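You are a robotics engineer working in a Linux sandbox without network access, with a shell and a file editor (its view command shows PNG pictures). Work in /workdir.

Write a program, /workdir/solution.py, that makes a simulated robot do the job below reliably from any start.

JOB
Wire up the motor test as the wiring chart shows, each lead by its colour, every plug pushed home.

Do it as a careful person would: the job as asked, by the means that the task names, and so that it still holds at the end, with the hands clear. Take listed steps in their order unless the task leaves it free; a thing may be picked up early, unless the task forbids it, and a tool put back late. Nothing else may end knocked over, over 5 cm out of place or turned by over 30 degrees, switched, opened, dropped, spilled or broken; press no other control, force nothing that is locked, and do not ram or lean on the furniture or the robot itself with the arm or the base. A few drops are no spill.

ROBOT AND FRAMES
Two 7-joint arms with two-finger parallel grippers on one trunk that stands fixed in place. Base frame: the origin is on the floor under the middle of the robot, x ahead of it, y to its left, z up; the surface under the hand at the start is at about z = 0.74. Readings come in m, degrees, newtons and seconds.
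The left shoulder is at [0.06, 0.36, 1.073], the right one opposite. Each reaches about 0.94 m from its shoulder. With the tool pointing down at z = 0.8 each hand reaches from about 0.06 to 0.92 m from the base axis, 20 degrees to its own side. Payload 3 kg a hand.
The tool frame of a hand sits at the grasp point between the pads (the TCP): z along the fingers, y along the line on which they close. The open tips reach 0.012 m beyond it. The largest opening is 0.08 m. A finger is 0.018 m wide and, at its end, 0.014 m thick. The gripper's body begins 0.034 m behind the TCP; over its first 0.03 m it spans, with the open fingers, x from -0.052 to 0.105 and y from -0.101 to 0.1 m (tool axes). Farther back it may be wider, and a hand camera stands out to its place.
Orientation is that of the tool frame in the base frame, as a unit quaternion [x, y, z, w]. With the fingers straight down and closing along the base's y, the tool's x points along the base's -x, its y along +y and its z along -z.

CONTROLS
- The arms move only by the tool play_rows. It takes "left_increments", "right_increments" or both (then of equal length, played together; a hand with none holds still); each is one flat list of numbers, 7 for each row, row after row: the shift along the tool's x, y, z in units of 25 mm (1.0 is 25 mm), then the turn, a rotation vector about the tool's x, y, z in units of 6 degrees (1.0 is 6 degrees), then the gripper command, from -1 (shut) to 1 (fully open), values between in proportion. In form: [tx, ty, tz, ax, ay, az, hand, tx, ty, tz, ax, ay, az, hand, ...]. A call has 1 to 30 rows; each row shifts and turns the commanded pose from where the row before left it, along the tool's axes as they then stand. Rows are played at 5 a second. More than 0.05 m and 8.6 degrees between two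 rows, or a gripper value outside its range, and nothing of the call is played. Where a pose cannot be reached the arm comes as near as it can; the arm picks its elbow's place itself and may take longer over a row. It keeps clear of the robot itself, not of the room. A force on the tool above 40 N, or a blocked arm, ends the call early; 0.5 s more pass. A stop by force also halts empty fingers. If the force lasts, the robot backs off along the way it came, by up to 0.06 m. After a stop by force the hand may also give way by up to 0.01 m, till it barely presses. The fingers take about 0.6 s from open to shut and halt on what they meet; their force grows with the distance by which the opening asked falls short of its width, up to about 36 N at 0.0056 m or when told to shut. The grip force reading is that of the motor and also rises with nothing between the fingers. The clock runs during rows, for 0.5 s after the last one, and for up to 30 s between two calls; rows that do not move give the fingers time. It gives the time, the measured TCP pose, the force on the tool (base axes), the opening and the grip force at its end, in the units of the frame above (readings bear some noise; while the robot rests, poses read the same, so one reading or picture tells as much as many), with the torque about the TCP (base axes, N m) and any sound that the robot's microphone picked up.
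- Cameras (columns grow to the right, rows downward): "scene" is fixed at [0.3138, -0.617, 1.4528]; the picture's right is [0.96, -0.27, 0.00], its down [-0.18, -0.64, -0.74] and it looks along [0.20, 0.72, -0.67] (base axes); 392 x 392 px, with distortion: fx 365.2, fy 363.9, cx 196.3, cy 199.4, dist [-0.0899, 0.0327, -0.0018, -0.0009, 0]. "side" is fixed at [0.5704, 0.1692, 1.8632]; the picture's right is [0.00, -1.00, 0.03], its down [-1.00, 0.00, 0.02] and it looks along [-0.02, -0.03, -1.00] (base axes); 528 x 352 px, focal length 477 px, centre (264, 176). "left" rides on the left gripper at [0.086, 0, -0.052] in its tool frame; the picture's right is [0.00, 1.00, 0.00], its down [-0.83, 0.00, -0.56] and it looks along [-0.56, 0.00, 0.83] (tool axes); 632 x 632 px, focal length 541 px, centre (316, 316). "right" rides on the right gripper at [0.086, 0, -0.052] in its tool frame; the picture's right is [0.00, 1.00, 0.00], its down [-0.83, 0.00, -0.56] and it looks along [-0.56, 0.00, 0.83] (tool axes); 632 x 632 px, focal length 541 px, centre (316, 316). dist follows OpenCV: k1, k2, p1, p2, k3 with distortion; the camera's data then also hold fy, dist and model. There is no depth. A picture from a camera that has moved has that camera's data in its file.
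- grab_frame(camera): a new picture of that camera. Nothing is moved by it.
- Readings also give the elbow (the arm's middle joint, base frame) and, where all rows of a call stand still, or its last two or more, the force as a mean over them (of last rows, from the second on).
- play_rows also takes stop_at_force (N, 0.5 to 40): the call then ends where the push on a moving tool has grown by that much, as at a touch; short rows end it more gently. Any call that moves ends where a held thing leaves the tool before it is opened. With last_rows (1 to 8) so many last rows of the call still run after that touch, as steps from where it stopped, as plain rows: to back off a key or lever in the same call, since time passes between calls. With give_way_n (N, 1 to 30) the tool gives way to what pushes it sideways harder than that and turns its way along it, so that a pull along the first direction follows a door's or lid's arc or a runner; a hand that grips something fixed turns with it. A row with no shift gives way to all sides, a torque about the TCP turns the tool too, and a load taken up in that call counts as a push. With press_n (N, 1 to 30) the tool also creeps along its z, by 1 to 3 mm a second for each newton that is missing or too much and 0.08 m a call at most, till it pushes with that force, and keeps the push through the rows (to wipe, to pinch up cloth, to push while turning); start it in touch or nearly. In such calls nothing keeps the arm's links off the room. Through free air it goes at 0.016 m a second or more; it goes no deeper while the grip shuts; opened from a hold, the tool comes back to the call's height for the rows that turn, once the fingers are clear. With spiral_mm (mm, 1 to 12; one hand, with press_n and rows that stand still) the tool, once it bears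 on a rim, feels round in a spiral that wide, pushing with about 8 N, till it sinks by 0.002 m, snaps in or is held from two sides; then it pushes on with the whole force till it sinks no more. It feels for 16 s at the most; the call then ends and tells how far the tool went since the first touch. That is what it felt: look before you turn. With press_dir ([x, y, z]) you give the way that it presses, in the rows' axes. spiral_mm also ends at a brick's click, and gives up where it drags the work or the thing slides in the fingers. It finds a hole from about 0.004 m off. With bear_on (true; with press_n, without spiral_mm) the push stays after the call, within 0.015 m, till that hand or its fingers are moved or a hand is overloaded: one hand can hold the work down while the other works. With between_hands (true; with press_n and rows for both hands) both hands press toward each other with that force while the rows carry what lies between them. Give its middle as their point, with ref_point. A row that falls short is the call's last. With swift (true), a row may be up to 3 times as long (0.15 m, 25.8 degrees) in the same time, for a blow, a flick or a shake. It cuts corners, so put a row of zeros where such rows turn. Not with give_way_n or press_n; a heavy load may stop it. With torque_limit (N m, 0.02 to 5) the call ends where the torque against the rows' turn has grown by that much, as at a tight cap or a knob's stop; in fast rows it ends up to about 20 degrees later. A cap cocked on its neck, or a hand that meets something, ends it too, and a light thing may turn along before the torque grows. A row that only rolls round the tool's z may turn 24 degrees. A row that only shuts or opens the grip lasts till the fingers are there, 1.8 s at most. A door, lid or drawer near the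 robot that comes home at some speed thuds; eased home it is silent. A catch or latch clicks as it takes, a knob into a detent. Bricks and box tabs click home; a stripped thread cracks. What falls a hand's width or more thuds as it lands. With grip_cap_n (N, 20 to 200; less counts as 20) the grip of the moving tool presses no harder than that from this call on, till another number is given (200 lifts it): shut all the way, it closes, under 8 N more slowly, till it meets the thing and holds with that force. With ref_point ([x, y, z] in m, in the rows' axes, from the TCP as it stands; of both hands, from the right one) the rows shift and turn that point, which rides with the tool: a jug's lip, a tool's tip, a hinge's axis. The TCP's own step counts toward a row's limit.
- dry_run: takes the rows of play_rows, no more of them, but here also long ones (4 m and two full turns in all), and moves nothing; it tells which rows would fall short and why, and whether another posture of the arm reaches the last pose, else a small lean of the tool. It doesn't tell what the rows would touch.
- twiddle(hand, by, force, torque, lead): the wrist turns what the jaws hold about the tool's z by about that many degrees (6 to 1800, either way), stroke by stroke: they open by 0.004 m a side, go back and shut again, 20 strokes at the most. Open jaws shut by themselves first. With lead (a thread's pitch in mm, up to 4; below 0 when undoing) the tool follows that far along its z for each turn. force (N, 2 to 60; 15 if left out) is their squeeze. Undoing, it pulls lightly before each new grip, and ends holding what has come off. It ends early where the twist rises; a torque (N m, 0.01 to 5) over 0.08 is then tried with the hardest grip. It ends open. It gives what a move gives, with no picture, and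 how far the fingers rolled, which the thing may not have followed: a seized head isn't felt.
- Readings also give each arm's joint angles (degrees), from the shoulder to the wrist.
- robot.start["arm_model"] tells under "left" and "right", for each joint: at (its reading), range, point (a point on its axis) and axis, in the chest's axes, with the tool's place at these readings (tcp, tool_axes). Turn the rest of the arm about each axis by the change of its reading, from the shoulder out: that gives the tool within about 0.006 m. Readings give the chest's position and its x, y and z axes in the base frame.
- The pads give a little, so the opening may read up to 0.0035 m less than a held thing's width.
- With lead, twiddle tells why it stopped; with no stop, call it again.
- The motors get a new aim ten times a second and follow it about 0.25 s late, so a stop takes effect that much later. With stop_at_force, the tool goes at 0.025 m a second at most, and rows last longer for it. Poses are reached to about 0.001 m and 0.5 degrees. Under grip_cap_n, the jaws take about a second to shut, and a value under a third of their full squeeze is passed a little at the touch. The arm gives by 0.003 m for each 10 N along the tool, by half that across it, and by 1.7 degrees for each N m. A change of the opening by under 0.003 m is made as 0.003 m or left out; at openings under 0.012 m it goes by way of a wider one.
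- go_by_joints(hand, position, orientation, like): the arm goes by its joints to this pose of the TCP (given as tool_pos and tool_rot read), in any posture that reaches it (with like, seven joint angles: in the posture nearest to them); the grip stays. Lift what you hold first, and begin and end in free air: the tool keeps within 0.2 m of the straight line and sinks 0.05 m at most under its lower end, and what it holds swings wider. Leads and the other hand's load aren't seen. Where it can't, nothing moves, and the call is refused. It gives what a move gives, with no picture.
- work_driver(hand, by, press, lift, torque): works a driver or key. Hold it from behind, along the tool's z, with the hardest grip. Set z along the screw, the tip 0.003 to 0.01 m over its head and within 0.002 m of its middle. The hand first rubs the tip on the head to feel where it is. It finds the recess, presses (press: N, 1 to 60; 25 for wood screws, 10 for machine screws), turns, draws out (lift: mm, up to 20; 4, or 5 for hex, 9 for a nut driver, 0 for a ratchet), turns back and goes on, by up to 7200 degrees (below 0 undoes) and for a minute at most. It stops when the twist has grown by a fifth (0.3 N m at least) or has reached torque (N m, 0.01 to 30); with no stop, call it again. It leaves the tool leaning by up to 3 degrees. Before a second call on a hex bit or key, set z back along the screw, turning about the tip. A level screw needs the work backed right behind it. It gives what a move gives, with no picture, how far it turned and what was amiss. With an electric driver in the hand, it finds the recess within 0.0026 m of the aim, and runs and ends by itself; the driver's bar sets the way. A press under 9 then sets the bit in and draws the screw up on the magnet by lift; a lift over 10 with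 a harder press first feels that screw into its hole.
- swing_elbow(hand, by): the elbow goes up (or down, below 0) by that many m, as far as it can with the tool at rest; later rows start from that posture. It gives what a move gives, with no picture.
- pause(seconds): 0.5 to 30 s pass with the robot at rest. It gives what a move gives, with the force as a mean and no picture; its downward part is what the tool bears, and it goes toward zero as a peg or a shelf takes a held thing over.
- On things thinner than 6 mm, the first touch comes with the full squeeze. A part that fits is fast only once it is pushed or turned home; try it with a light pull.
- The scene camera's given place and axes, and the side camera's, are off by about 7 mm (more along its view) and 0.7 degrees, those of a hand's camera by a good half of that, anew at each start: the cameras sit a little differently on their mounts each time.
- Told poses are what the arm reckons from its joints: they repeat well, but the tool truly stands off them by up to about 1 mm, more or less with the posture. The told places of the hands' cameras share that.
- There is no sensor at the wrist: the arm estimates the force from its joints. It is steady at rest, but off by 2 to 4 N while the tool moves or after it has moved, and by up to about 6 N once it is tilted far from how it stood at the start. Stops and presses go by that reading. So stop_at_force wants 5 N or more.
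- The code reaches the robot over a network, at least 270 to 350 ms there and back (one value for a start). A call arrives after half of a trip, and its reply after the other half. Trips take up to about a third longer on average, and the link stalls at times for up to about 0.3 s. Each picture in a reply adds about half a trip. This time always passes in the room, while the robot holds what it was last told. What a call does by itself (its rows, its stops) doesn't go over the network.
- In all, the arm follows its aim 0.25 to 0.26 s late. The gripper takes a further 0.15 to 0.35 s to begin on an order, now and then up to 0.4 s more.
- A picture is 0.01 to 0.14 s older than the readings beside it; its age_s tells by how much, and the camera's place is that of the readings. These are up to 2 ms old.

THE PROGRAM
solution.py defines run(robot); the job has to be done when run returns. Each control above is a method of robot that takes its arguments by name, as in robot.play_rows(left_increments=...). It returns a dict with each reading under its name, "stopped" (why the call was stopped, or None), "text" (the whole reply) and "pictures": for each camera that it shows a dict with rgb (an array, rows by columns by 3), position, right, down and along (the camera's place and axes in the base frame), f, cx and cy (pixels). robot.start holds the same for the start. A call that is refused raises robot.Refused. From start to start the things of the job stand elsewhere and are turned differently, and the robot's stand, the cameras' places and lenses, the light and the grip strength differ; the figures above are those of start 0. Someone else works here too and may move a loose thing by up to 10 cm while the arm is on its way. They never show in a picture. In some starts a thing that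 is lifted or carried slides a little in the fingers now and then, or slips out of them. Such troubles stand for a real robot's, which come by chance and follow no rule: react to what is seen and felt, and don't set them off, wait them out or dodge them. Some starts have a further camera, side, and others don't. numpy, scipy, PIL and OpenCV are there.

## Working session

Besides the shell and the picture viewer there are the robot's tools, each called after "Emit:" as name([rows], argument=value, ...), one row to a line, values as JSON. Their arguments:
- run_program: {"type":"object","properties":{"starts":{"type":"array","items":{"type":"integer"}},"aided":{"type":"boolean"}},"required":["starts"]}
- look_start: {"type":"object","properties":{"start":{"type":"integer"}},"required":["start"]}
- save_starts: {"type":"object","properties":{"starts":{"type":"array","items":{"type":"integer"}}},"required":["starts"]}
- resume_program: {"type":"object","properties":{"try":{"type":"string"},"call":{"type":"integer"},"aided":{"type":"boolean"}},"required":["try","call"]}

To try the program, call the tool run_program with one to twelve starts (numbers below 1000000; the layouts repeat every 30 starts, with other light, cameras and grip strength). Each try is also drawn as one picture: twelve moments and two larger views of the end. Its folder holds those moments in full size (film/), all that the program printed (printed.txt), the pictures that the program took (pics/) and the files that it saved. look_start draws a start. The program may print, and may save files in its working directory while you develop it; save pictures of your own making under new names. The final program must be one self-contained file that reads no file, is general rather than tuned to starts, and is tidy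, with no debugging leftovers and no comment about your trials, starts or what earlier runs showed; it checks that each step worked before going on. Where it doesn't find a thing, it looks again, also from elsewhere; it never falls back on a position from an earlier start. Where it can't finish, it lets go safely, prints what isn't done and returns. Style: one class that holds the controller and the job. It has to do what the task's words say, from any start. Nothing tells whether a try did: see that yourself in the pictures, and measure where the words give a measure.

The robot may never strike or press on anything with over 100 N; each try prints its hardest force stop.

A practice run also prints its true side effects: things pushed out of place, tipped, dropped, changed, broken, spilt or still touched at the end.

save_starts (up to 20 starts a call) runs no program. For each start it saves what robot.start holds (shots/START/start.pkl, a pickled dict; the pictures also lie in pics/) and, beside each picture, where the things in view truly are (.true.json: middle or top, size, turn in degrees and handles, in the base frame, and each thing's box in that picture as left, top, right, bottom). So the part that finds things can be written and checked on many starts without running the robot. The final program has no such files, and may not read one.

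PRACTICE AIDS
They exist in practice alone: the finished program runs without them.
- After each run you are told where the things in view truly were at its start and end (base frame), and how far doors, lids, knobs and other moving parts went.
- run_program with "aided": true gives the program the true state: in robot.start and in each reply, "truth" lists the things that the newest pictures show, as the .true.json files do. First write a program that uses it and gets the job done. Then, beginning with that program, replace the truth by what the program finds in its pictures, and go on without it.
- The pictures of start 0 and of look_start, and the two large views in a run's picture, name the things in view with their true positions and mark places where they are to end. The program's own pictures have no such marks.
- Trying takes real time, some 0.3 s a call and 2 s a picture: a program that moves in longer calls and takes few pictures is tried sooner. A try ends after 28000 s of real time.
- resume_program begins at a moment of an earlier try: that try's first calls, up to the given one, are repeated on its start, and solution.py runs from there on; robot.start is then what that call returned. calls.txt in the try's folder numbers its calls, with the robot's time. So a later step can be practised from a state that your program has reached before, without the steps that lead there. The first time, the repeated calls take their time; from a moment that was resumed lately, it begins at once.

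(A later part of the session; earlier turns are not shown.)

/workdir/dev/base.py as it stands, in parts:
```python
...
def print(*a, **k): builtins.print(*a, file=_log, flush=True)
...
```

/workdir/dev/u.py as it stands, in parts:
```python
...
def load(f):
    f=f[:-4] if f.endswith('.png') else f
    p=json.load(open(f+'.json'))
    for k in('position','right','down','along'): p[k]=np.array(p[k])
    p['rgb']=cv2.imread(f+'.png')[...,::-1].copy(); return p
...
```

```bash
cd /workdir && sed -n 1,300p src/d_job.py
```

```text
    # ------------------------------------------------------------------ survey

    def photograph(self, targets):
        """Sends hands to viewpoints and takes a picture with each."""
        self.send(targets)
        return [self.snapshot(hand) for hand in targets]

    def survey(self):
        """Looks over the table and notes where the boxes, the leads and the loose plugs are."""
        shots = []
        for x, ys, tilt in ((0.62, (0.47, -0.36), 22), (0.68, (0.24, -0.1), 22), (0.53, (0.2, -0.14), 3)):
            shots += self.photograph({hand: self.viewpoint(np.array([x, y, LYING]), 0.5, tilt=tilt)
                                      for hand, y in zip(SIDE, ys)})
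        if not self.cameras:
            self.cameras = {hand: self.calibrate([s for s in shots if s.hand == hand]) for hand in SIDE}
        self.overview = [self.develop(shot) for shot in shots]
        further = [(0.6, 0.17), (0.74, 0.3), (0.55, 0.33)]
        while not self.find_boxes(self.overview):
            if not further:
                raise Setback("the boxes were not found")
            x, y = further.pop(0)
            self.overview += map(self.develop, self.photograph(
                {hand: self.viewpoint(np.array([x, y - 0.34 * (hand == "right"), LYING]), 0.46, tilt=12)
                 for hand in SIDE}))
        self.map_table()
        if not self.chart:
            self.consult_chart()
        self.loose = {colour: self.sight_plugs(self.overview, colour) for colour in LEADS if self.open_sockets(colour)}

    def consult_chart(self):
        foot = np.mean([self.socket(name) for name in BACK_ROW], 0) + [0.2, 0, 0.07]
        for hand, shift, distance in (("left", 0, 0.52), ("right", 0, 0.52), ("left", 0.06, 0.46),
                                      ("right", -0.06, 0.58)):
            self.send({hand: self.viewpoint(foot + [0, shift, 0], distance, -12 * SIDE[hand], -12)})
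            self.chart = self.read_chart(self.look(hand), foot)
            note(self.chart)  #D
            if self.chart:
                return
        raise Setback("the wiring chart could not be read")

    def map_table(self):
        """Notes where the overview shows clutter or no table, and where each lead lies."""
        floor = lattice(np.arange(0.16, 0.92, 0.002), np.arange(-0.62, 0.72, 0.002), TABLE)
        bare, seen = np.zeros(floor.shape[:2], bool), np.zeros(floor.shape[:2], bool)
        cables = {colour: np.zeros(floor.shape[:2], bool) for colour in LEADS}
        for view in self.overview:
            where = pixels(view, floor)
            shown = sample(view.free * self.off_boxes(view), where) > 0.99
            tones = sample(view.tones, where)
            shares = {colour: sample(self.share(view, colour), where) > 0.3 for colour in LEADS}
            wooden = (np.linalg.norm(tones[..., :2] - WOOD, axis=2) < 0.045) & (tones[..., 2] > -0.5)
            odd = cv2.morphologyEx((shown & ~wooden).astype("u1"), cv2.MORPH_OPEN, np.ones((9, 9))) > 0
            bare |= shown & ~odd
            seen |= shown
            for colour, share in shares.items():
                cables[colour] |= shown & share & ~odd
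        self.clutter = floor[::3, ::3][(seen & ~bare)[::3, ::3]]
        self.cables = {colour: floor[lies & bare] for colour, lies in cables.items()}

    # ------------------------------------------------------------------ room for the hands

    def solids(self):
        """The boxes and the seated plugs as (origin, yaw, area, top)."""
        for name, box in self.boxes.items():
            for top, area in [(BOXES[name]["top"], BOXES[name]["body"])] + BOXES[name]["humps"]:
                yield box.place, box.yaw, area, top
        for name in self.home:
            place = self.socket(name)
            yield place, 0, (-0.007, 0.007, -0.007, 0.007), place[2] + 0.042

    def gap(self, points):
        """Distance from each point to the nearest solid, sideways or down."""
        least = np.full(points.shape[:-1], 1.0)
        for origin, yaw, (x0, x1, y0, y1), top in self.solids():
            x, y, _ = np.moveaxis((points - origin) @ turned(yaw), -1, 0)
            beside = np.hypot(np.maximum(np.maximum(x0 - x, x - x1), 0), np.maximum(np.maximum(y0 - y, y - y1), 0))
            least = np.minimum(least, np.where(beside > 0, np.maximum(beside, points[..., 2] - top),
                                               points[..., 2] - top))
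        return least

    @staticmethod
    def hand_points(place, attitude, opening):
        """Points on the underside of a hand: fingers first, then palm, bracket and camera."""
        fingers = [(x, side * (opening / 2 + y), z) for x in (-0.009, 0.009) for side in (-1, 1)
                   for y, z in ((0, 0.012), (0.013, 0.011), (0.018, -0.008), (0.026, -0.025))]
        palm = [(x, y, z) for y in np.linspace(-0.1, 0.1, 21)
                for x, z in ((-0.012, -0.034), (0.012, -0.034), (-0.024, -0.05), (0.024, -0.05))]
        rest = [(x, y, z) for y in (-0.016, 0, 0.016) for x, z in (
            (-0.052, -0.046), (-0.03, -0.046), (0.09, -0.048), (0.072, -0.06), (0.106, -0.072))]
        return place + np.array(fingers + palm + rest) @ tool_axes(attitude).T

    @staticmethod
    def nearest(points, others):
        """Distance from each point to the nearest of the others, as seen from above."""
        return cKDTree(others[:, :2]).query(points[..., :2])[0] if len(others) else np.ones(points.shape[:-1])

    def plugging_yaw(self, hand, name, anchor):
        """The yaw in which a hand has room at a socket and lets the cable fall clear of the others.

        The cable leaves by the hand's back, which should face the robot and the lead's other end.
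        """
        place = self.socket(name) + UP * PROUD
        low, high = self.yaw_range(hand, place)

        def cost(yaw):
            room = self.gap(self.hand_points(place, (yaw, 0, 0), 0.024)[16:]).min()
            away = abs(wrap(yaw - bearing(anchor - place)))
            return (1e4 * max(0.008 - room, 0) + 0.06 * abs(SIDE[hand] * yaw - 60) + 0.3 * abs(wrap(yaw - 180))
                    + 0.4 * span(anchor, place) * away + 0.5 * max(away - 110, 0))

        return min(SIDE[hand] * np.arange(max(low + 15, -200), high - 5, 5), key=cost)

    def turning_place(self, hand, wish):
        return np.array([np.clip(wish[0], 0.44, 0.55), SIDE[hand] * np.clip(SIDE[hand] * wish[1], -0.15, 0.3),
                         TURNING_HEIGHT])

    def free_spot(self, hand, colour, anchor, sockets):
        """Open table within the cable's reach of the anchor, from where a hand can serve a socket."""
        spots = lattice(np.arange(0.3, 0.76, 0.02), np.arange(-0.42, 0.48, 0.02), LYING).reshape(-1, 3)
        lying = [points for other, points in self.cables.items() if other != colour]
        room = np.minimum(self.gap(spots * [1, 1, 0]), self.nearest(spots, self.clutter) + 0.04)
        apart = self.nearest(spots, np.concatenate(lying + [np.zeros((0, 3))]))
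        takers = [h for h in SIDE if any(self.reaches(h, self.socket(name)) for name in sockets)]

        def cost(k):
            spot, length = spots[k], span(spots[k], anchor)
            served = any(self.reaches(h, spot - [0.03, 0, 0], bearing(anchor - spot)) for h in takers)
            turning = self.turning_place(hand, spot + 0.17 * heading(bearing(anchor - spot)))
            return (100 * max(0.11 - room[k], 0) + 200 * max(0.07 - room[k], 0) + 60 * max(0.06 - apart[k], 0)
                    + 200 * max(length - 0.32, 0) + 5 * abs(length - 0.24) + 50 * max(0.34 - spot[0], 0)
                    + 200 * max(span(spot, turning) - 0.23, 0) + 20 * (not served)
                    + 200 * max(abs(span(spot, self.shoulder(hand)) - 0.49) - 0.15, 0))

        best = min(range(len(spots)), key=cost)
        note("spot", spots[best], "cost %.1f room %.3f apart %.3f anchor %.3f" % (cost(best), room[best], apart[best], span(spots[best], anchor)))  #D
        return spots[best]

    # ------------------------------------------------------------------ picking up

    def open_sockets(self, colour):
        return [name for name in self.chart[colour] if name not in self.home]

    def anchor(self, colour):
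        """Where the other end of a lead is: in its socket, or where it was laid."""
        seated = [name for name in self.chart[colour] if name in self.home]
        return self.socket(seated[0]) if seated else self.laid.get(colour)

    def sight_plugs(self, views, colour):
        """The loose plugs of a colour that the views show, each once."""
        plugs = []
        for view in views:
            for plug in self.find_plugs(view, colour):
                plug.view = view
                plugs.append(plug)
        kept = []
        for plug in sorted(plugs, key=lambda p: -p.score):
            if (plug.score > 0.4 and any(self.reaches(hand, plug.front) for hand in SIDE)
                    and all(span(self.middle(plug), self.middle(other)) > 0.02 for other in kept)):
                kept.append(plug)
        return kept[:len(self.open_sockets(colour))]

    @staticmethod
    def middle(plug):
        return plug.front - plug.axis * BARREL / 2

    def hindrance(self, plug, slide):
        """How much of other leads lies on a plug, or bulks beside it, where the pads would take it."""
        view, frame = plug.view, turned(bearing(plug.axis))
        xs = np.linspace(-0.01, 0.01, 15) + slide
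        others = np.max([self.share(view, colour) for colour in LEADS if colour != plug.colour], 0)

        def seen(image, ys, lift):
            return sample(image, pixels(view, self.middle(plug) + lattice(xs, ys, lift) @ frame.T))

        across = seen(others, np.linspace(-0.004, 0.004, 7), 0.004).mean()
        anything = np.maximum(others, self.share(view, plug.colour))
        beside = max(seen(anything, side * np.linspace(0.009, 0.024, 11), 0).mean() for side in (-1, 1))
        return 60 * max(across - 0.02, 0) + 3 * beside + 30 * max(beside - 0.3, 0)

    def grasps(self, plug, hands=SIDE):
        """Ways to take a plug, each with a cost; a flipped grasp only serves to lay it elsewhere."""
        sockets, ways = self.open_sockets(plug.colour), []
        for slide in (0, -0.004):
            hindrance = self.hindrance(plug, slide) - 200 * slide
            for hand, flip, skew, roll in product(hands, (0, 180), (0, -12, 12, -24, 24), (0, -3, 3, -6, 6)):
                attitude = np.array([self.wrist_yaw(hand, bearing(-plug.axis) + flip + skew), roll, 0])
                place = self.middle(plug) + plug.axis * slide - tool_axes(attitude)[:, 2] * BITE
                if not self.reaches(hand, place, attitude[0]):
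                    continue
                opening = 0.02 + 0.0004 * abs(skew)
                points = self.hand_points(place, attitude, opening)
                gaps = self.gap(points)
                room = min(gaps[:16].min() - 0.001, gaps[16:].min())
                if room < -0.001:
                    continue
                direct = not flip and any(self.reaches(hand, self.socket(name)) for name in sockets)
                cost = (hindrance + abs(skew) / 12 + abs(roll) / 4 + 1500 * max(0.004 - room, 0) + 8 * (not direct)
                        + 5 * (1 - plug.score) + 2 * span(place, self.shoulder(hand))
                        + min(0.3 * (self.nearest(points, self.clutter) < 0.008).sum(), 5)
                        + sum(6 for miss in self.misses if span(miss.place, place) < 0.012)
                        + sum(6 for miss in self.misses if span(miss.place, place) < 0.012
                              and np.abs(miss.attitude - attitude).max() < 10))
                ways.append(Thing(hand=hand, plug=plug, place=place, attitude=attitude, opening=opening,
                                  direct=direct, cost=cost))
        return ways

    def best_grasp(self, plugs, hands=SIDE):
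        return min((way for plug in plugs for way in self.grasps(plug, hands)), key=lambda way: way.cost, default=None)

    def search(self, colour):
        """Looks over the table, first where the lead is expected, till a plug can be taken."""
        expected = self.laid.get(colour)
        spots = [(0.45, 0.22), (0.45, -0.12), (0.66, 0.42), (0.66, -0.32), (0.7, 0.05), (0.4, 0.5), (0.4, -0.4)]
        if expected is not None:
            spots = [expected[:2] + [0.04, 0]] + sorted(spots, key=lambda spot: span(spot, expected))
        for spot in spots:
            hand = "left" if spot[1] > 0.04 else "right"
            self.send({hand: self.viewpoint(np.array([*spot, LYING]), 0.42, tilt=15)})
            grasp = self.best_grasp(self.sight_plugs([self.look(hand)], colour))
            if grasp:
                return grasp
        raise Setback(f"no {colour} plug could be found and taken")

    def pick(self, colour):
        """Takes a loose plug of this colour and gives the grasp."""
        grasp = self.best_grasp(self.loose.pop(colour, [])) or self.search(colour)
        for _ in range(5):
            hand = grasp.hand
            hover = goal(grasp.place + UP * 0.1, (grasp.attitude[0], 0, 0), grasp.opening)
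            if not self.send({hand: hover}):
                self.misses.append(grasp)
                raise Setback(f"the hand did not get over the {colour} plug")
            grasp = self.best_grasp(self.sight_plugs([self.look(hand)], colour))
            if grasp is None:
                grasp = self.search(colour)
            elif (grasp.hand == hand and span(grasp.place, hover.place) < 0.05
                  and abs(grasp.attitude[0] - hover.attitude[0]) < 50):
                break
        else:
            raise Setback(f"the {colour} plug did not stay in sight")
        note("grasp", colour, hand, grasp.place, grasp.attitude.round(), "cost %.1f score %.2f" % (grasp.cost, grasp.plug.score), self.middle(grasp.plug), round(bearing(grasp.plug.axis)), "TRUE", true_plugs(colour))  #D
        crowded = self.nearest(grasp.place, self.clutter) < 0.13
        self.must_move({hand: [goal(grasp.place + UP * (0.07 if crowded else 0.04), grasp.attitude, grasp.opening)]})
        down = self.move({hand: [goal(grasp.place, grasp.attitude, step=0.005)]}, stop_at_force=10)
        if not down or self.place(hand)[2] > grasp.place[2] + 0.002:
            self.misses.append(grasp)
            raise Setback(f"the hand met something on its way to the {colour} plug")
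        width = self.set_fingers(hand, 0)
        if not 0.008 < width < 0.0128:
            self.misses.append(grasp)
            self.set_fingers(hand, grasp.opening)
            raise Setback(f"the fingers did not close on the {colour} plug alone")
        axes, way = self.axes(hand), np.sign(grasp.plug.axis @ self.axes(hand)[:, 0])
        middle = (self.middle(grasp.plug) - self.place(hand)) @ axes * [1, 0, 1]
        self.held[hand] = Thing(colour=colour, axis=np.array([way, 0, 0]), front=middle + [way * BARREL / 2, 0, 0])
        return grasp

    def carry(self, hand, goals, others=None):
        """Moves a held plug and makes sure that it came along."""
        arrived = self.move({hand: goals, **(others or {})})
        if self.width(hand) < 0.007:
            raise Setback(f"the {self.held.pop(hand).colour} plug slipped out of the fingers")
        if not arrived:
            raise Setback("an arm did not get where it was sent")

    def lay_out(self, grasp, socket, later):
        """Peels a lead off the table and lands its free plug on open table near the first socket."""
        hand, colour, start = grasp.hand, grasp.plug.colour, grasp.place
        spot = self.free_spot(hand, colour, socket, later)
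        shoulder = self.shoulder(hand)

        def above(point, height):
            yaw = bearing(point - shoulder)
            reach = np.clip(span(point, shoulder) - 0.05, 0.28, 0.66 - 0.9 * max(height - 1.24, 0))
            return goal([*(shoulder + heading(yaw) * reach)[:2], height], (yaw, 0, 0), step=0.035)

        self.carry(hand, [goal(start + UP * 0.03, grasp.attitude, step=0.015),
                          goal(start + UP * 0.22 - grasp.plug.axis * 0.04, (grasp.attitude[0], 0, 0), step=0.03),
                          above(start, TABLE + HANG + 0.11), above(spot, TABLE + HANG + 0.11),
                          above(spot, TABLE + HANG + 0.01)])
        self.cables.pop(colour, None)
        self.laid[colour] = spot
        self.loose[colour] = []
        return self.turning_place(hand, spot + 0.17 * heading(bearing(socket - spot)))

    def put_down(self, hand):
        """Lays the held plug on open table, its back toward the lead's other end, and lets it go."""
        held = self.held[hand]
        anchor = self.anchor(held.colour)
        anchor = self.place(hand) if anchor is None else anchor
        spot = self.free_spot(hand, held.colour, anchor, self.open_sockets(held.colour))
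        low, high = self.yaw_range(hand, spot)
        yaw = self.wrist_yaw(hand, bearing(anchor - spot) + 180 * (held.axis[0] < -0.5))
        attitude = (SIDE[hand] * np.clip(SIDE[hand] * yaw, low + 10, high - 10), 0, -30 * (held.axis[2] > 0.7))
        sinking = -tool_axes(attitude)[2]
        depth = max(0.012, (held.front + held.axis * PIN) @ sinking + 0.002, held.front @ sinking + RADIUS)
        self.move({hand: self.aloft(hand, goal([*spot[:2], TABLE + depth + 0.04], attitude), 0.92),
                   OTHER[hand]: self.parking(OTHER[hand])})
        self.move({hand: [goal([*spot[:2], TABLE + depth + 0.002], attitude, step=0.005)]}, stop_at_force=10)
        self.set_fingers(hand, 0.03)
```

```bash
cd /workdir && sed -n 300,600p src/d_job.py; cat src/z_dev.py; cat build.py; cat dev/h.py; cat dev/ed.py; cat dev/pk.py
```

```text
        self.set_fingers(hand, 0.03)
        del self.held[hand]
        self.laid[held.colour] = spot

    # ------------------------------------------------------------------ turning a plug in the hand

    def held_plug(self, hand):
        held, axes = self.held[hand], self.axes(hand)
        return Thing(colour=held.colour, front=self.place(hand) + axes @ held.front, axis=axes @ held.axis)

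    def sight_held(self, view, plug, leeway):
        """Fits a plug that lies between a hand's fingers; tries other poses where it has slid."""
        side = view.tool_axes[:, 1]
        frame = np.column_stack([plug.axis, side, np.cross(plug.axis, side)])
        fits = []
        for slant, slide, sag in product((0, -15, 15, -30, 30), (0, 0.006, -0.006), (0, 0.005, -0.005)):
            axis = Rotation.from_rotvec(side * slant, degrees=True).apply(plug.axis)
            guess = Thing(colour=plug.colour, axis=axis,
                          front=self.middle(plug) + axis * (BARREL / 2 + slide) + frame[:, 2] * sag)
            fit = self.fit_plug([view], guess, frame, (*leeway[:3], 5, leeway[4]) if slant else leeway)
            fit.score = 0.4 * fit.sides + 0.6 * fit.face - 0.15 * bool(slant) - 12 * np.hypot(slide, sag)
            fits.append(fit)
            if fit.score > 0.66:
                break
        best = max(fits, key=lambda fit: fit.score)
        note("held", len(fits), "score %.2f sides %.2f face %.2f" % (best.score, best.sides, best.face), "front", ((best.front - view.tool) @ view.tool_axes * 1000).round(1), "slant %.1f" % np.degrees(np.arctan2(*(best.axis @ view.tool_axes)[::2])), "TRUE", [((np.array(c) - view.tool) @ view.tool_axes * 1000).round(1).tolist() + [y, t] for c, y, t in true_plugs(plug.colour) if span(c, view.tool) < 0.05 and abs(c[2] - view.tool[2]) < 0.04])  #D
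        return best if best.score > 0.35 else plug

    def note_held(self, hand, plug):
        axes = self.axes(hand)
        self.held[hand] = Thing(colour=plug.colour, front=(plug.front - self.place(hand)) @ axes,
                                axis=unit(plug.axis @ axes * [1, 0, 1]))

    def turn_plug(self, hand, where):
        """Has the other hand hold the pin while this one takes the barrel from behind."""
        helper, yaw, held = OTHER[hand], 90 * SIDE[hand], self.held[hand]
        attitude = (yaw, 0, 125 - np.degrees(np.arctan2(held.axis[0], held.axis[2])))

        def at_pin(plug, back):
            tilt = bearing([-plug.axis[2], plug.axis[1] * -SIDE[hand]]) % 360 - 200
            axes = tool_axes((yaw, 0, tilt))
            return goal(plug.front + plug.axis * 0.004 - axes[:, 2] * (0.012 + back), (yaw, 0, tilt), 0.026,
                        0.045 if back else 0.02)

        wanted = Thing(front=where, axis=tool_axes((yaw, 0, 125))[:, 2])
        rise = [goal([*self.place(hand)[:2], 0.9], self.attitude(hand), step=0.03)] * int(self.place(hand)[2] < 0.88)
        self.carry(hand, rise + [goal(where - tool_axes(attitude) @ held.front, attitude, step=0.03)],
                   {helper: self.aloft(helper, at_pin(wanted, 0.2), 1.0)})
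        plug = self.sight_held(self.look(hand), self.held_plug(hand), (3, 1, 1.5, 4, 1))
        self.note_held(hand, plug)
        self.must_move({helper: [at_pin(plug, 0.03), at_pin(plug, 0)]})
        if not 0.0012 < self.set_fingers(helper, 0) < 0.0045:
            self.set_fingers(helper, 0.026)
            self.move({helper: [at_pin(plug, 0.08)]})
            raise Setback(f"the pin of the {plug.colour} plug was missed")
        try:
            self.set_fingers(hand, 0.03)
            behind = (yaw, 0, bearing([-plug.axis[2], plug.axis[1] * -SIDE[hand]]) % 360)
            self.must_move({hand: [goal(plug.front - plug.axis * PROUD, behind)]})
            plug = self.sight_held(self.look(hand), plug, (2, 1.5, 1.5, 0.2, 2))
            self.note_held(hand, plug)
            if np.abs(self.held[hand].front - [0, 0, PROUD]).max() > 0.0015:
                self.must_move({hand: [goal(plug.front - plug.axis * PROUD, behind)]})
                self.note_held(hand, plug)
        finally:
            width = self.set_fingers(hand, 0)
            self.set_fingers(helper, 0.026)
            self.move({helper: [at_pin(plug, 0.06)]})
        if not 0.009 < width < 0.0128:
            raise Setback(f"the {plug.colour} plug was not taken over")

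    # ------------------------------------------------------------------ plugging in

    def over(self, hand, hole, height, yaw, step=0.045):
        """The goal in which the held plug stands upright with its tip this high over the hole."""
        held = self.held[hand]
        attitude = (yaw, 0, -np.degrees(np.arctan2(held.axis[0], held.axis[2])))
        return goal(hole + UP * height - tool_axes(attitude) @ (held.front + held.axis * PIN), attitude, step=step)

    def aim(self, hand, hole, reach):
        """Sights the held plug and the socket in one picture; gives the hole and the view."""
        view = self.look(hand)
        self.note_held(hand, self.sight_held(view, self.held_plug(hand), (1.2, 1, 1, 0.2, 1)))
        found, clearness = self.find_ring(view, hole, reach)
        note("ring", ((found - hole) * 1000).round(1), "%.2f" % clearness)  #D
        return (found if clearness > 0.08 else None), view

    def inspect_socket(self, hand, name, yaw):
        """Looks straight down on a socket, and clears it of cables; gives the place of its hole."""
        hole, attitude = self.socket(name), (yaw, 0, 14)
        overhead = goal([*hole[:2], 1.03] - tool_axes(attitude) @ CAMERA_PLACE, attitude, step=0.03)
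        rise = []
        for length in (0.014, 0.02, 0.026, None):
            self.carry(hand, rise + [overhead], {OTHER[hand]: self.parking(OTHER[hand])})
            hole, view = self.aim(hand, hole, 0.014)
            if hole is None:
                raise Setback(f"the socket {name} was not where it had been")
            if self.drift(hand) > 65:
                self.unwind(hand, overhead)
            way = self.cable_over(view, hole, set(self.laid) - {self.held[hand].colour})
            if way is None or length is None:
                return hole
            rise = self.sweep(hand, hole, yaw, way, length)

    def sweep(self, hand, hole, yaw, way, length):
        """Pushes a cable off a socket with the held plug's pin; gives the goals that lift it again."""
        def room(way):
            end = self.over(hand, hole + way * length, 0, yaw)
            return self.gap(self.hand_points(end.place, end.attitude, 0.012)).min()

        way = way if room(way) > min(0.002, room(-way)) else -way
        start, end = hole - way * 0.011, hole + way * length
        note("sweep", way, length, room(way))  #D
        self.carry(hand, [self.over(hand, start, 0.06, yaw, 0.03), self.over(hand, start, 0.012, yaw, 0.02)])
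        self.move({hand: [self.over(hand, start, 0.0005, yaw, 0.004), self.over(hand, end, 0.0005, yaw, 0.004)]},
                  stop_at_force=8)
        return [self.over(hand, end - way * 0.003, 0.01, yaw, 0.005), self.over(hand, end, 0.06, yaw, 0.03)]

    def insert(self, hand, name):
        colour = self.held[hand].colour
        yaw = self.plugging_yaw(hand, name, self.anchor(colour))
        note("insert", name, hand, "yaw", yaw)  #D
        hole = self.inspect_socket(hand, name, yaw)
        self.carry(hand, [self.over(hand, hole, 0.06, yaw, 0.03), self.over(hand, hole, 0.012, yaw, 0.02)])
        closer, view = self.aim(hand, hole, 0.004)
        hole = hole if closer is None else closer
        self.boxes[name.split()[0]].place += hole - self.socket(name)
        for mouth in self.feel_for(hand, hole, yaw, view):
            if self.press(hand, 26):
                break
            if self.tip(hand)[2] < mouth[2] - 0.0065:
                if not self.ease_home(hand, mouth, yaw):
                    self.stuck.add(name)
                break
        else:
            raise Setback(f"the {colour} plug did not find the socket {name}")
        note("home", name, name not in self.stuck, ((self.tip(hand) - hole) @ tool_axes((yaw, 0, 0)) * 1000).round(1))  #D
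        self.home[name] = colour
        del self.held[hand]
        self.set_fingers(hand, 0.024)
        self.move({hand: [goal(self.place(hand) + UP * 0.03, self.attitude(hand), step=0.015),
                          goal([*self.place(hand)[:2], 1.0], self.attitude(hand))]})
        if self.drift(hand) > 40:
            self.unwind(hand, goal(self.place(hand), (0, 0, 0)))

    def tip(self, hand):
        plug = self.held_plug(hand)
        return plug.front + plug.axis * PIN

    def feel_for(self, hand, hole, yaw, view):
        """Pecks round a hole with the pin; yields the place of its mouth whenever the pin sinks in.

        The picture tells the tip's place only along a slanting line of sight, so the height of a
        touch beside the hole also tells how far beside it was.
        """
        sight = self.tip(hand) - view.place
        slant = sight * [1, 1, 0] / -sight[2]
        ahead = unit(slant)
        aside = np.cross(UP, ahead)
        touches = []
        for forth, side in ((0, 0), (0, 0), (1.3, 0), (-1.3, 0), (0, 1.4), (0, -1.4), (2.6, 0), (-2.6, 0),
                            (1.3, 1.4), (-1.3, -1.4), (1.3, -1.4), (-1.3, 1.4)):
            late = min(touches, default=0)
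            mouth = hole + (forth * ahead + side * aside) / 1000 + 0.7 * late * slant - UP * late
            for _ in range(2):
                self.carry(hand, [self.over(hand, mouth, 0.003, yaw, 0.005)])
                if span(self.tip(hand), mouth) < 0.0006:
                    break
            stroke = (mouth - UP * 0.0055 - self.tip(hand)) @ self.axes(hand)
            start = self.tip(hand)  #D
            for stroke in (stroke, 0.003 * unit(stroke)):
                ran = self.play({hand: [self.row(hand, stroke / 2)] * 2}, 1)
                depth = mouth[2] - self.tip(hand)[2]
                note("peck", (forth, side), "start", ((start - mouth) * 1000).round(1), "end", ((self.tip(hand) - mouth) * 1000).round(1), "depth %.1f" % ((depth + late) * 1000), "F", self.force(hand))  #D
                if not (ran and 0.0018 < depth < 0.0047):
                    break
            if ran and depth >= 0.0047:
                yield mouth
            touches.append(depth + late)
            self.play({hand: [self.row(hand, 0.013 * UP @ self.axes(hand))]})
            if min(touches) < -0.005:
                return

    def press(self, hand, push):
        """Pushes the held plug down and takes the load off again; tells whether it snapped home."""
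        way = (-UP @ self.axes(hand)).tolist()
        self.play({hand: [self.row(hand)] * 8}, press_n=push, press_dir=way)
        snapped = "snap" in str(self.state.get("heard"))
        note("press", push, snapped, self.tip(hand), "F", self.force(hand), "w", self.width(hand))  #D
        self.play({hand: [self.row(hand)] * 4}, press_n=4, press_dir=way)
        return snapped

    def ease_home(self, hand, mouth, yaw):
        """Lets a plug that binds in its socket right itself, takes it anew and presses again."""
        for _ in range(3):
            standing = Thing(colour=self.held[hand].colour, axis=-UP,
                             front=np.append(mouth[:2], self.held_plug(hand).front[2]))
            self.set_fingers(hand, 0.018)
            standing = self.sight_held(self.look(hand), standing, (2, 1.5, 1, 2, 2))
            self.move({hand: [goal(standing.front + UP * PROUD, (yaw, 0, 0))]})
            if self.set_fingers(hand, 0) < 0.007:
                raise Setback(f"the {standing.colour} plug fell out of its socket")
            self.note_held(hand, standing)
            if self.press(hand, 30):
                return True
        return False

    # ------------------------------------------------------------------ the job

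    def wire(self, colour):
        """Brings one loose plug of this colour into a socket, or to where the other hand can."""
        sockets = self.open_sockets(colour)
        grasp = self.pick(colour)
        hand = grasp.hand
        name = min(sockets, key=lambda n: (not self.reaches(hand, self.socket(n)),
                                           n in BACK_ROW, span(self.socket(n), self.shoulder(hand))))
        if len(sockets) == 2:
            where = self.lay_out(grasp, self.socket(name), [n for n in sockets if n != name or not grasp.direct])
        else:
            where = self.turning_place(hand, self.anchor(colour) + [-0.15, -0.04 * SIDE[hand], 0])
        if grasp.direct:
            self.turn_plug(hand, where)
            self.insert(hand, name)
        else:
            self.put_down(hand)

    def recover(self):
        """Lays down what is held and lifts the hands."""
        for hand in SIDE:
            if hand in self.held and self.width(hand) < 0.007:
                del self.held[hand]
            if hand not in self.held:
                self.opening[hand] = max(self.opening[hand], 0.024)
            if self.place(hand)[2] < 0.9:
                self.move({hand: [goal([*self.place(hand)[:2], 0.92], self.attitude(hand), step=0.02)]})
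        for hand in list(self.held):
            self.put_down(hand)

    def next_lead(self, setbacks):
        """The front sockets come first, as the cables fall toward the robot; a troublesome lead waits."""
        leads = [colour for colour in LEADS if self.open_sockets(colour) and setbacks[colour] < 6]
        return min(leads, default=None, key=lambda colour: (
            setbacks[colour] // 3, len(self.open_sockets(colour)),
            sum(name in BACK_ROW for name in self.chart[colour]), span(*map(self.socket, self.chart[colour]))))

    def work(self):
        setbacks, surveyed = dict.fromkeys([None, *LEADS], 0), False
        for _ in range(40):
            colour = None
            try:
                if not surveyed:
                    self.recover()
                    self.survey()
                    surveyed = True
                colour = self.next_lead(setbacks)
                if colour is None or self.state["clock"] > 1200:  #D
                    break  #D
                if colour is None:
                    break
                note("=====", colour, self.open_sockets(colour))  #D
                self.wire(colour)
            except Setback as setback:
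                note("SETBACK", setback)  #D
                setbacks[colour] += 1
                surveyed = False
                if setbacks[None] > 3:
                    break
        self.recover()
        self.photograph({hand: self.viewpoint(np.array([0.56, y, LYING]), 0.48, tilt=5) for hand, y in zip(SIDE, (0.22, -0.12))})  #D
        self.clear_hands()
        print("not plugged:", [name for colour in self.chart for name in self.open_sockets(colour)], self.stuck)
import os, pickle, time, builtins  #D
np.set_printoptions(precision=4, suppress=True, linewidth=250)  #D
_LOG = open("log.txt", "a") if "/runs/" in os.getcwd() else None  #D
_TAPE = [None]  #D
def note(*a):  #D
    t = _TAPE[0]  #D
    s = " ".join(str(x) for x in a).replace("array", "").replace("np.float64", "").replace("np.float32", "")  #D
    builtins.print(("%3d %4.0f " % (t.n, t.clock) if t else "") + s, file=_LOG, flush=True)  #D
class Tape:  #D
    def __init__(s, robot, replay=None, upto=0):  #D
        s.r, s.n, s.clock, s.upto, s.truth = robot, 0, 0, upto, None  #D
        s.Refused = robot.Refused if robot else KeyError  #D
        s.old = []  #D
        if replay:  #D
            f = open(replay + "/tape.pkl", "rb")  #D
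            try:  #D
                while len(s.old) <= upto: s.old.append(pickle.load(f))  #D
            except EOFError: pass  #D
        s.out = open("tape.pkl", "wb") if robot else None  #D
        s.start = s.keep("start", {}, None if replay else robot.start)  #D
        _TAPE[0] = s  #D
    def keep(s, name, kw, reply):  #D
        if reply is None:  #D
            name0, kw, packed = s.old[s.n]  #D
            assert name0 == name, (s.n, name0, name)  #D
            reply = packed if isinstance(packed, str) else dict(packed, pictures={k: dict(p, rgb=cv2.imdecode(p["rgb"], 1)) for k, p in packed.get("pictures", {}).items()})  #D
        else:  #D
            packed = reply if isinstance(reply, str) else dict(reply, pictures={k: dict(p, rgb=cv2.imencode(".png", p["rgb"])[1]) for k, p in (reply.get("pictures") or {}).items()})  #D
        if s.out: pickle.dump((name, kw, packed), s.out); s.out.flush()  #D
        if isinstance(reply, str): raise s.Refused(reply)  #D
        s.clock = reply.get("clock", s.clock) or s.clock; s.truth = reply.get("truth", s.truth)  #D
        return reply  #D
    def __getattr__(s, name):  #D
        def call(**kw):  #D
            s.n += 1  #D
            if s.n <= s.upto and s.n < len(s.old): return s.keep(name, kw, None)  #D
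            if s.r is None: raise SystemExit("end of tape")  #D
            try: reply = getattr(s.r, name)(**kw)  #D
            except s.Refused as e: reply = str(e)  #D
            return s.keep(name, kw, reply)  #D
        return call  #D
def true_plugs(colour):  #D
    t = _TAPE[0]  #D
    return [(x["centre"], x["yaw"] - 90, x["tilt"]) for x in (t and t.truth or []) if x["name"] == colour + " plug"]  #D
import sys,glob,re
mode=sys.argv[1] if len(sys.argv)>1 else 'dev'
src=''.join(open(f).read() for f in sorted(glob.glob('/workdir/src/*.py')))
if mode=='final':
    src=''.join(l for l in src.splitlines(True) if not l.rstrip().endswith('#D')).rstrip()+'\n'
else:
    rep='%r, %d'%('/workdir/runs/'+sys.argv[2],int(sys.argv[3])) if len(sys.argv)>3 else 'None'
    src+='\ndef run(robot):\n    try: Wiring(Tape(robot, %s)).%s()\n    except Exception:\n        import traceback; note(traceback.format_exc()); raise\n'%(rep,'survey' if mode=='survey' else 'work')
open('/workdir/dev/sol.py','w').write(src)
if mode!='lib': open('/workdir/solution.py','w').write(src)
compile(src,'s','exec'); print(len(src.splitlines()),'lines')
import sys; sys.path.insert(0,'/workdir/dev')
import sol
from sol import *
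from mont import mont
def quiet(): sol.note=lambda *a:None
def surveyed(run):
    f='/workdir/runs/%s/w.pkl'%run
    w=Wiring(Tape(None,'/workdir/runs/'+run,9999))
    if os.path.exists(f):
        d=pickle.load(open(f,'rb')); w.cameras,w.boxes,w.chart=d[:3]; w.overview=[w.develop(s) for s in shots(run)[:6]]
    else:
        w.survey(); pickle.dump((w.cameras,w.boxes,w.chart),open(f,'wb'))
    return w
def tape(run):
    f=open('/workdir/runs/%s/tape.pkl'%run,'rb'); o=[]
    try:
        while 1: o.append(pickle.load(f))
    except Exception: return o
def shots(run,only=None):
    o=[]
    for n,(name,kw,r) in enumerate(tape(run)):
        if isinstance(r,str): continue
        if name!='grab_frame': st=r; continue
        h=kw['camera']; p=r['pictures'][h]
        if only is not None and n not in only or h not in SIDE: continue
        o.append(Thing(n=n,hand=h,rgb=cv2.imdecode(p['rgb'],1).astype('f4'),focal=p['f'],centre=np.array([p['cx'],p['cy']])-0.5,place=np.array(p['position']),axes=np.array([p[k] for k in('right','down','along')]).T,tool=np.array(st[h+'_tool_pos']),tool_axes=Rotation.from_quat(st[h+'_tool_rot']).as_matrix(),width=st[h+'_opening'],truth=r.get('truth')))
    return o
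def topview(views,res=0.002,z=TABLE):
    G=lattice(np.arange(0.95,0.2,-res),np.arange(0.75,-0.65,-res),z); m=0;c=1e-6
    for v in views:
        wh=pixels(v,G); wt=sample(v.free,wh)[...,None]*np.exp(-((wh-v.centre)**2).sum(2,keepdims=True)/90**2).astype('f8')*1e20
        m=m+wt*sample(v.rgb,wh)*400/np.median(v.rgb.sum(2)); c=c+wt
    return np.clip(m/c,0,255).astype('u1')[...,::-1].copy(),G
def sub(f, old, new, cnt=1):
    s=open(f).read(); assert s.count(old)>=1, old; open(f,'w').write(s.replace(old,new,cnt))
def between(f, a, b, new):
    s=open(f).read(); i=s.index(a); j=s.index(b,i) if b else len(s); open(f,'w').write(s[:i]+new+s[j:])
A='/workdir/src/a_head.py'; B='/workdir/src/b_motion.py'; D='/workdir/src/d_job.py'; C='/workdir/src/c_vision.py'; Z='/workdir/src/z_dev.py'
from h import *
# usage: pk.py out cols size run:n,n run:n
out,cols,size=sys.argv[1],int(sys.argv[2]),int(sys.argv[3]); ims=[]
for a in sys.argv[4:]:
    run,ns=a.split(':'); 
    for s in shots(run,[int(x) for x in ns.split(',')]):
        im=cv2.resize(s.rgb.astype('u1')[...,::-1].copy(),(size,size),interpolation=cv2.INTER_AREA)
        cv2.putText(im,'%s %d %s'%(run,s.n,s.hand[0]),(5,16),0,0.5,(0,255,255),1); ims.append(im)
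while len(ims)%cols: ims.append(ims[0]*0)
cv2.imwrite(out,np.vstack([np.hstack(ims[i:i+cols]) for i in range(0,len(ims),cols)]))
```

```bash
cd /workdir && ls runs | tail -20; python3 - <<'E'
import pickle,glob,json
import numpy as np
fs=sorted(glob.glob('shots/*/start.pkl'))
print(len(fs))
s=pickle.load(open(fs[0],'rb'))
print(fs[0],list(s.keys()))
print(json.dumps(s['arm_model'])[:3000])
for f in fs[:30]:
    s=pickle.load(open(f,'rb'))
    print(f, s['chest position'], s['chest axes'], s['arm_model']['left']['joints'][0] if 'joints' in s['arm_model']['left'] else '')
E
```

```text
012_start9
013_start0
013_start1
013_start2
013_start3
013_start4
013_start5
013_start6
013_start7
013_start8
013_start9
014_start0
014_start3
014_start6
015_start3
016_start3
017_start1
017_start2
017_start3
017_start6
30
shots/0/start.pkl ['stopped', 'text', 'clock', 'left_tool_pos', 'left_tool_rot', 'left_ft_force', 'left_ft_torque', 'left_opening', 'left_grasp_force', 'left_joint angles', 'left_elbow', 'right_tool_pos', 'right_tool_rot', 'right_ft_force', 'right_ft_torque', 'right_opening', 'right_grasp_force', 'right_joint angles', 'right_elbow', 'chest position', 'chest axes', 'pictures', 'arm_model']
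{"left": {"at": [-1.82, -36.16, 4.55, 159.75, 3.28, 56.39, 0.12], "range": [[-164.0, 164.0], [-99.0, 99.0], [-164.0, 164.0], [6.0, 174.0], [-164.0, 164.0], [-33.0, 179.0], [-209.0, 119.0]], "point": [[0.06, 0.36, 0.0], [0.06, 0.36, 0.0], [-0.1264, 0.3541, 0.2551], [-0.0598, 0.3496, 0.3037], [0.3056, 0.3446, 0.1596], [0.3056, 0.3446, 0.1596], [0.3935, 0.3444, 0.0525]], "axis": [[0.0, 0.0, -1.0], [-0.0318, 0.9995, 0.0], [0.5898, 0.0188, -0.8074], [0.0324, 0.9984, 0.0468], [-0.8326, 0.001, 0.5538], [0.0007, 1.0, -0.0008], [0.0004, 0.0008, 1.0]], "slides": [false, false, false, false, false, false, false], "tcp": [0.3935, 0.3443, -0.0475], "tool_axes": [[-1.0, -0.0014, 0.0004], [-0.0014, 1.0, -0.0008], [-0.0004, -0.0008, -1.0]]}, "right": {"at": [31.2, -15.58, 9.14, 135.55, 2.82, 59.84, 38.6], "range": [[-164.0, 164.0], [-99.0, 99.0], [-164.0, 164.0], [6.0, 174.0], [-164.0, 164.0], [-33.0, 179.0], [-209.0, 119.0]], "point": [[0.06, -0.36, 0.0], [0.06, -0.36, 0.0], [-0.0126, -0.404, 0.3044], [0.0477, -0.3521, 0.3263], [0.3371, -0.1159, 0.2048], [0.3371, -0.1159, 0.2048], [0.4059, -0.061, 0.0978]], "axis": [[0.0, 0.0, 1.0], [-0.5181, 0.8553, 0.0], [-0.2297, -0.1391, 0.9633], [-0.6424, 0.7652, -0.0426], [0.676, 0.5395, -0.5019], [-0.6239, 0.7815, -0.0002], [0.0005, 0.0002, -1.0]], "slides": [false, false, false, false, false, false, false], "tcp": [0.406, -0.061, -0.0022], "tool_axes": [[-1.0, 0.0, -0.0005], [0.0, 1.0, 0.0002], [0.0005, 0.0002, -1.0]]}}
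shots/0/start.pkl [-0.0001, -0.0001, 1.073] [[1.0, 0.0, 0.0], [0.0, 1.0, 0.0], [0.0, 0.0, 1.0]] 
shots/1/start.pkl [-0.0002, 0.0001, 1.0729] [[1.0, 0.0, 0.0], [0.0, 1.0, 0.0], [0.0, 0.0, 1.0]] 
shots/10/start.pkl [-0.0, -0.0001, 1.0731] [[1.0, 0.0, 0.0], [0.0, 1.0, 0.0], [0.0, 0.0, 1.0]] 
shots/11/start.pkl [0.0001, 0.0, 1.0729] [[1.0, -0.0002, 0.0], [0.0002, 1.0, 0.0], [0.0, 0.0, 1.0]] 
shots/12/start.pkl [0.0001, 0.0001, 1.0729] [[1.0, 0.0, 0.0], [0.0, 1.0, 0.0], [0.0, 0.0, 1.0]] 
shots/13/start.pkl [-0.0001, 0.0001, 1.073] [[1.0, 0.0, 0.0], [0.0, 1.0, 0.0], [0.0, 0.0, 1.0]] 
shots/14/start.pkl [-0.0001, -0.0001, 1.073] [[1.0, -0.0002, 0.0], [0.0002, 1.0, 0.0], [0.0, 0.0, 1.0]] 
shots/15/start.pkl [0.0001, -0.0001, 1.0731] [[1.0, -0.0002, 0.0], [0.0002, 1.0, 0.0], [0.0, 0.0, 1.0]] 
shots/16/start.pkl [-0.0001, -0.0, 1.0731] [[1.0, -0.0002, 0.0], [0.0002, 1.0, 0.0], [0.0, 0.0, 1.0]] 
shots/17/start.pkl [0.0, 0.0001, 1.0731] [[1.0, 0.0, 0.0], [0.0, 1.0, 0.0], [0.0, 0.0, 1.0]] 
shots/18/start.pkl [0.0, 0.0, 1.073] [[1.0, 0.0, 0.0], [0.0, 1.0, 0.0], [0.0, 0.0, 1.0]] 
shots/19/start.pkl [-0.0001, -0.0001, 1.0729] [[1.0, -0.0002, 0.0], [0.0002, 1.0, 0.0], [0.0, 0.0, 1.0]] 
shots/2/start.pkl [0.0, 0.0001, 1.073] [[1.0, 0.0, 0.0], [0.0, 1.0, 0.0], [0.0, 0.0, 1.0]] 
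shots/20/start.pkl [0.0001, 0.0001, 1.073] [[1.0, 0.0, 0.0], [0.0, 1.0, 0.0], [0.0, 0.0, 1.0]] 
shots/21/start.pkl [0.0001, -0.0, 1.0729] [[1.0, 0.0, 0.0], [0.0, 1.0, 0.0], [0.0, 0.0, 1.0]] 
shots/22/start.pkl [-0.0, -0.0, 1.0731] [[1.0, -0.0002, 0.0], [0.0002, 1.0, 0.0], [0.0, 0.0, 1.0]] 
shots/23/start.pkl [-0.0, -0.0002, 1.0731] [[1.0, 0.0, 0.0], [0.0, 1.0, 0.0], [0.0, 0.0, 1.0]] 
shots/24/start.pkl [-0.0001, -0.0001, 1.073] [[1.0, 0.0, 0.0], [0.0, 1.0, 0.0], [0.0, 0.0, 1.0]] 
shots/25/start.pkl [-0.0, -0.0001, 1.073] [[1.0, -0.0002, 0.0], [0.0002, 1.0, 0.0], [0.0, 0.0, 1.0]] 
shots/26/start.pkl [-0.0001, 0.0001, 1.073] [[1.0, -0.0002, 0.0], [0.0002, 1.0, 0.0], [0.0, 0.0, 1.0]] 
shots/27/start.pkl [0.0001, 0.0001, 1.0731] [[1.0, -0.0002, 0.0], [0.0002, 1.0, 0.0], [0.0, 0.0, 1.0]] 
shots/28/start.pkl [0.0002, -0.0, 1.0728] [[1.0, -0.0002, 0.0], [0.0002, 1.0, 0.0], [0.0, 0.0, 1.0]] 
shots/29/start.pkl [0.0, -0.0002, 1.0731] [[1.0, -0.0002, 0.0], [0.0002, 1.0, 0.0], [0.0, 0.0, 1.0]] 
shots/3/start.pkl [-0.0002, 0.0001, 1.073] [[1.0, -0.0002, 0.0], [0.0002, 1.0, 0.0], [0.0, 0.0, 1.0]] 
shots/4/start.pkl [-0.0001, -0.0001, 1.0728] [[1.0, 0.0, 0.0], [0.0, 1.0, 0.0], [0.0, 0.0, 1.0]] 
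shots/5/start.pkl [0.0001, -0.0002, 1.0729] [[1.0, -0.0002, 0.0], [0.0002, 1.0, 0.0], [0.0, 0.0, 1.0]] 
shots/6/start.pkl [0.0, 0.0001, 1.0731] [[1.0, 0.0, 0.0], [0.0, 1.0, 0.0], [0.0, 0.0, 1.0]] 
shots/7/start.pkl [-0.0002, -0.0, 1.0729] [[1.0, 0.0, 0.0], [0.0, 1.0, 0.0], [0.0, 0.0, 1.0]] 
shots/8/start.pkl [-0.0001, 0.0002, 1.073] [[1.0, 0.0, 0.0], [0.0, 1.0, 0.0], [0.0, 0.0, 1.0]] 
shots/9/start.pkl [-0.0002, 0.0, 1.0729] [[1.0, -0.0002, 0.0], [0.0002, 1.0, 0.0], [0.0, 0.0, 1.0]] 
```

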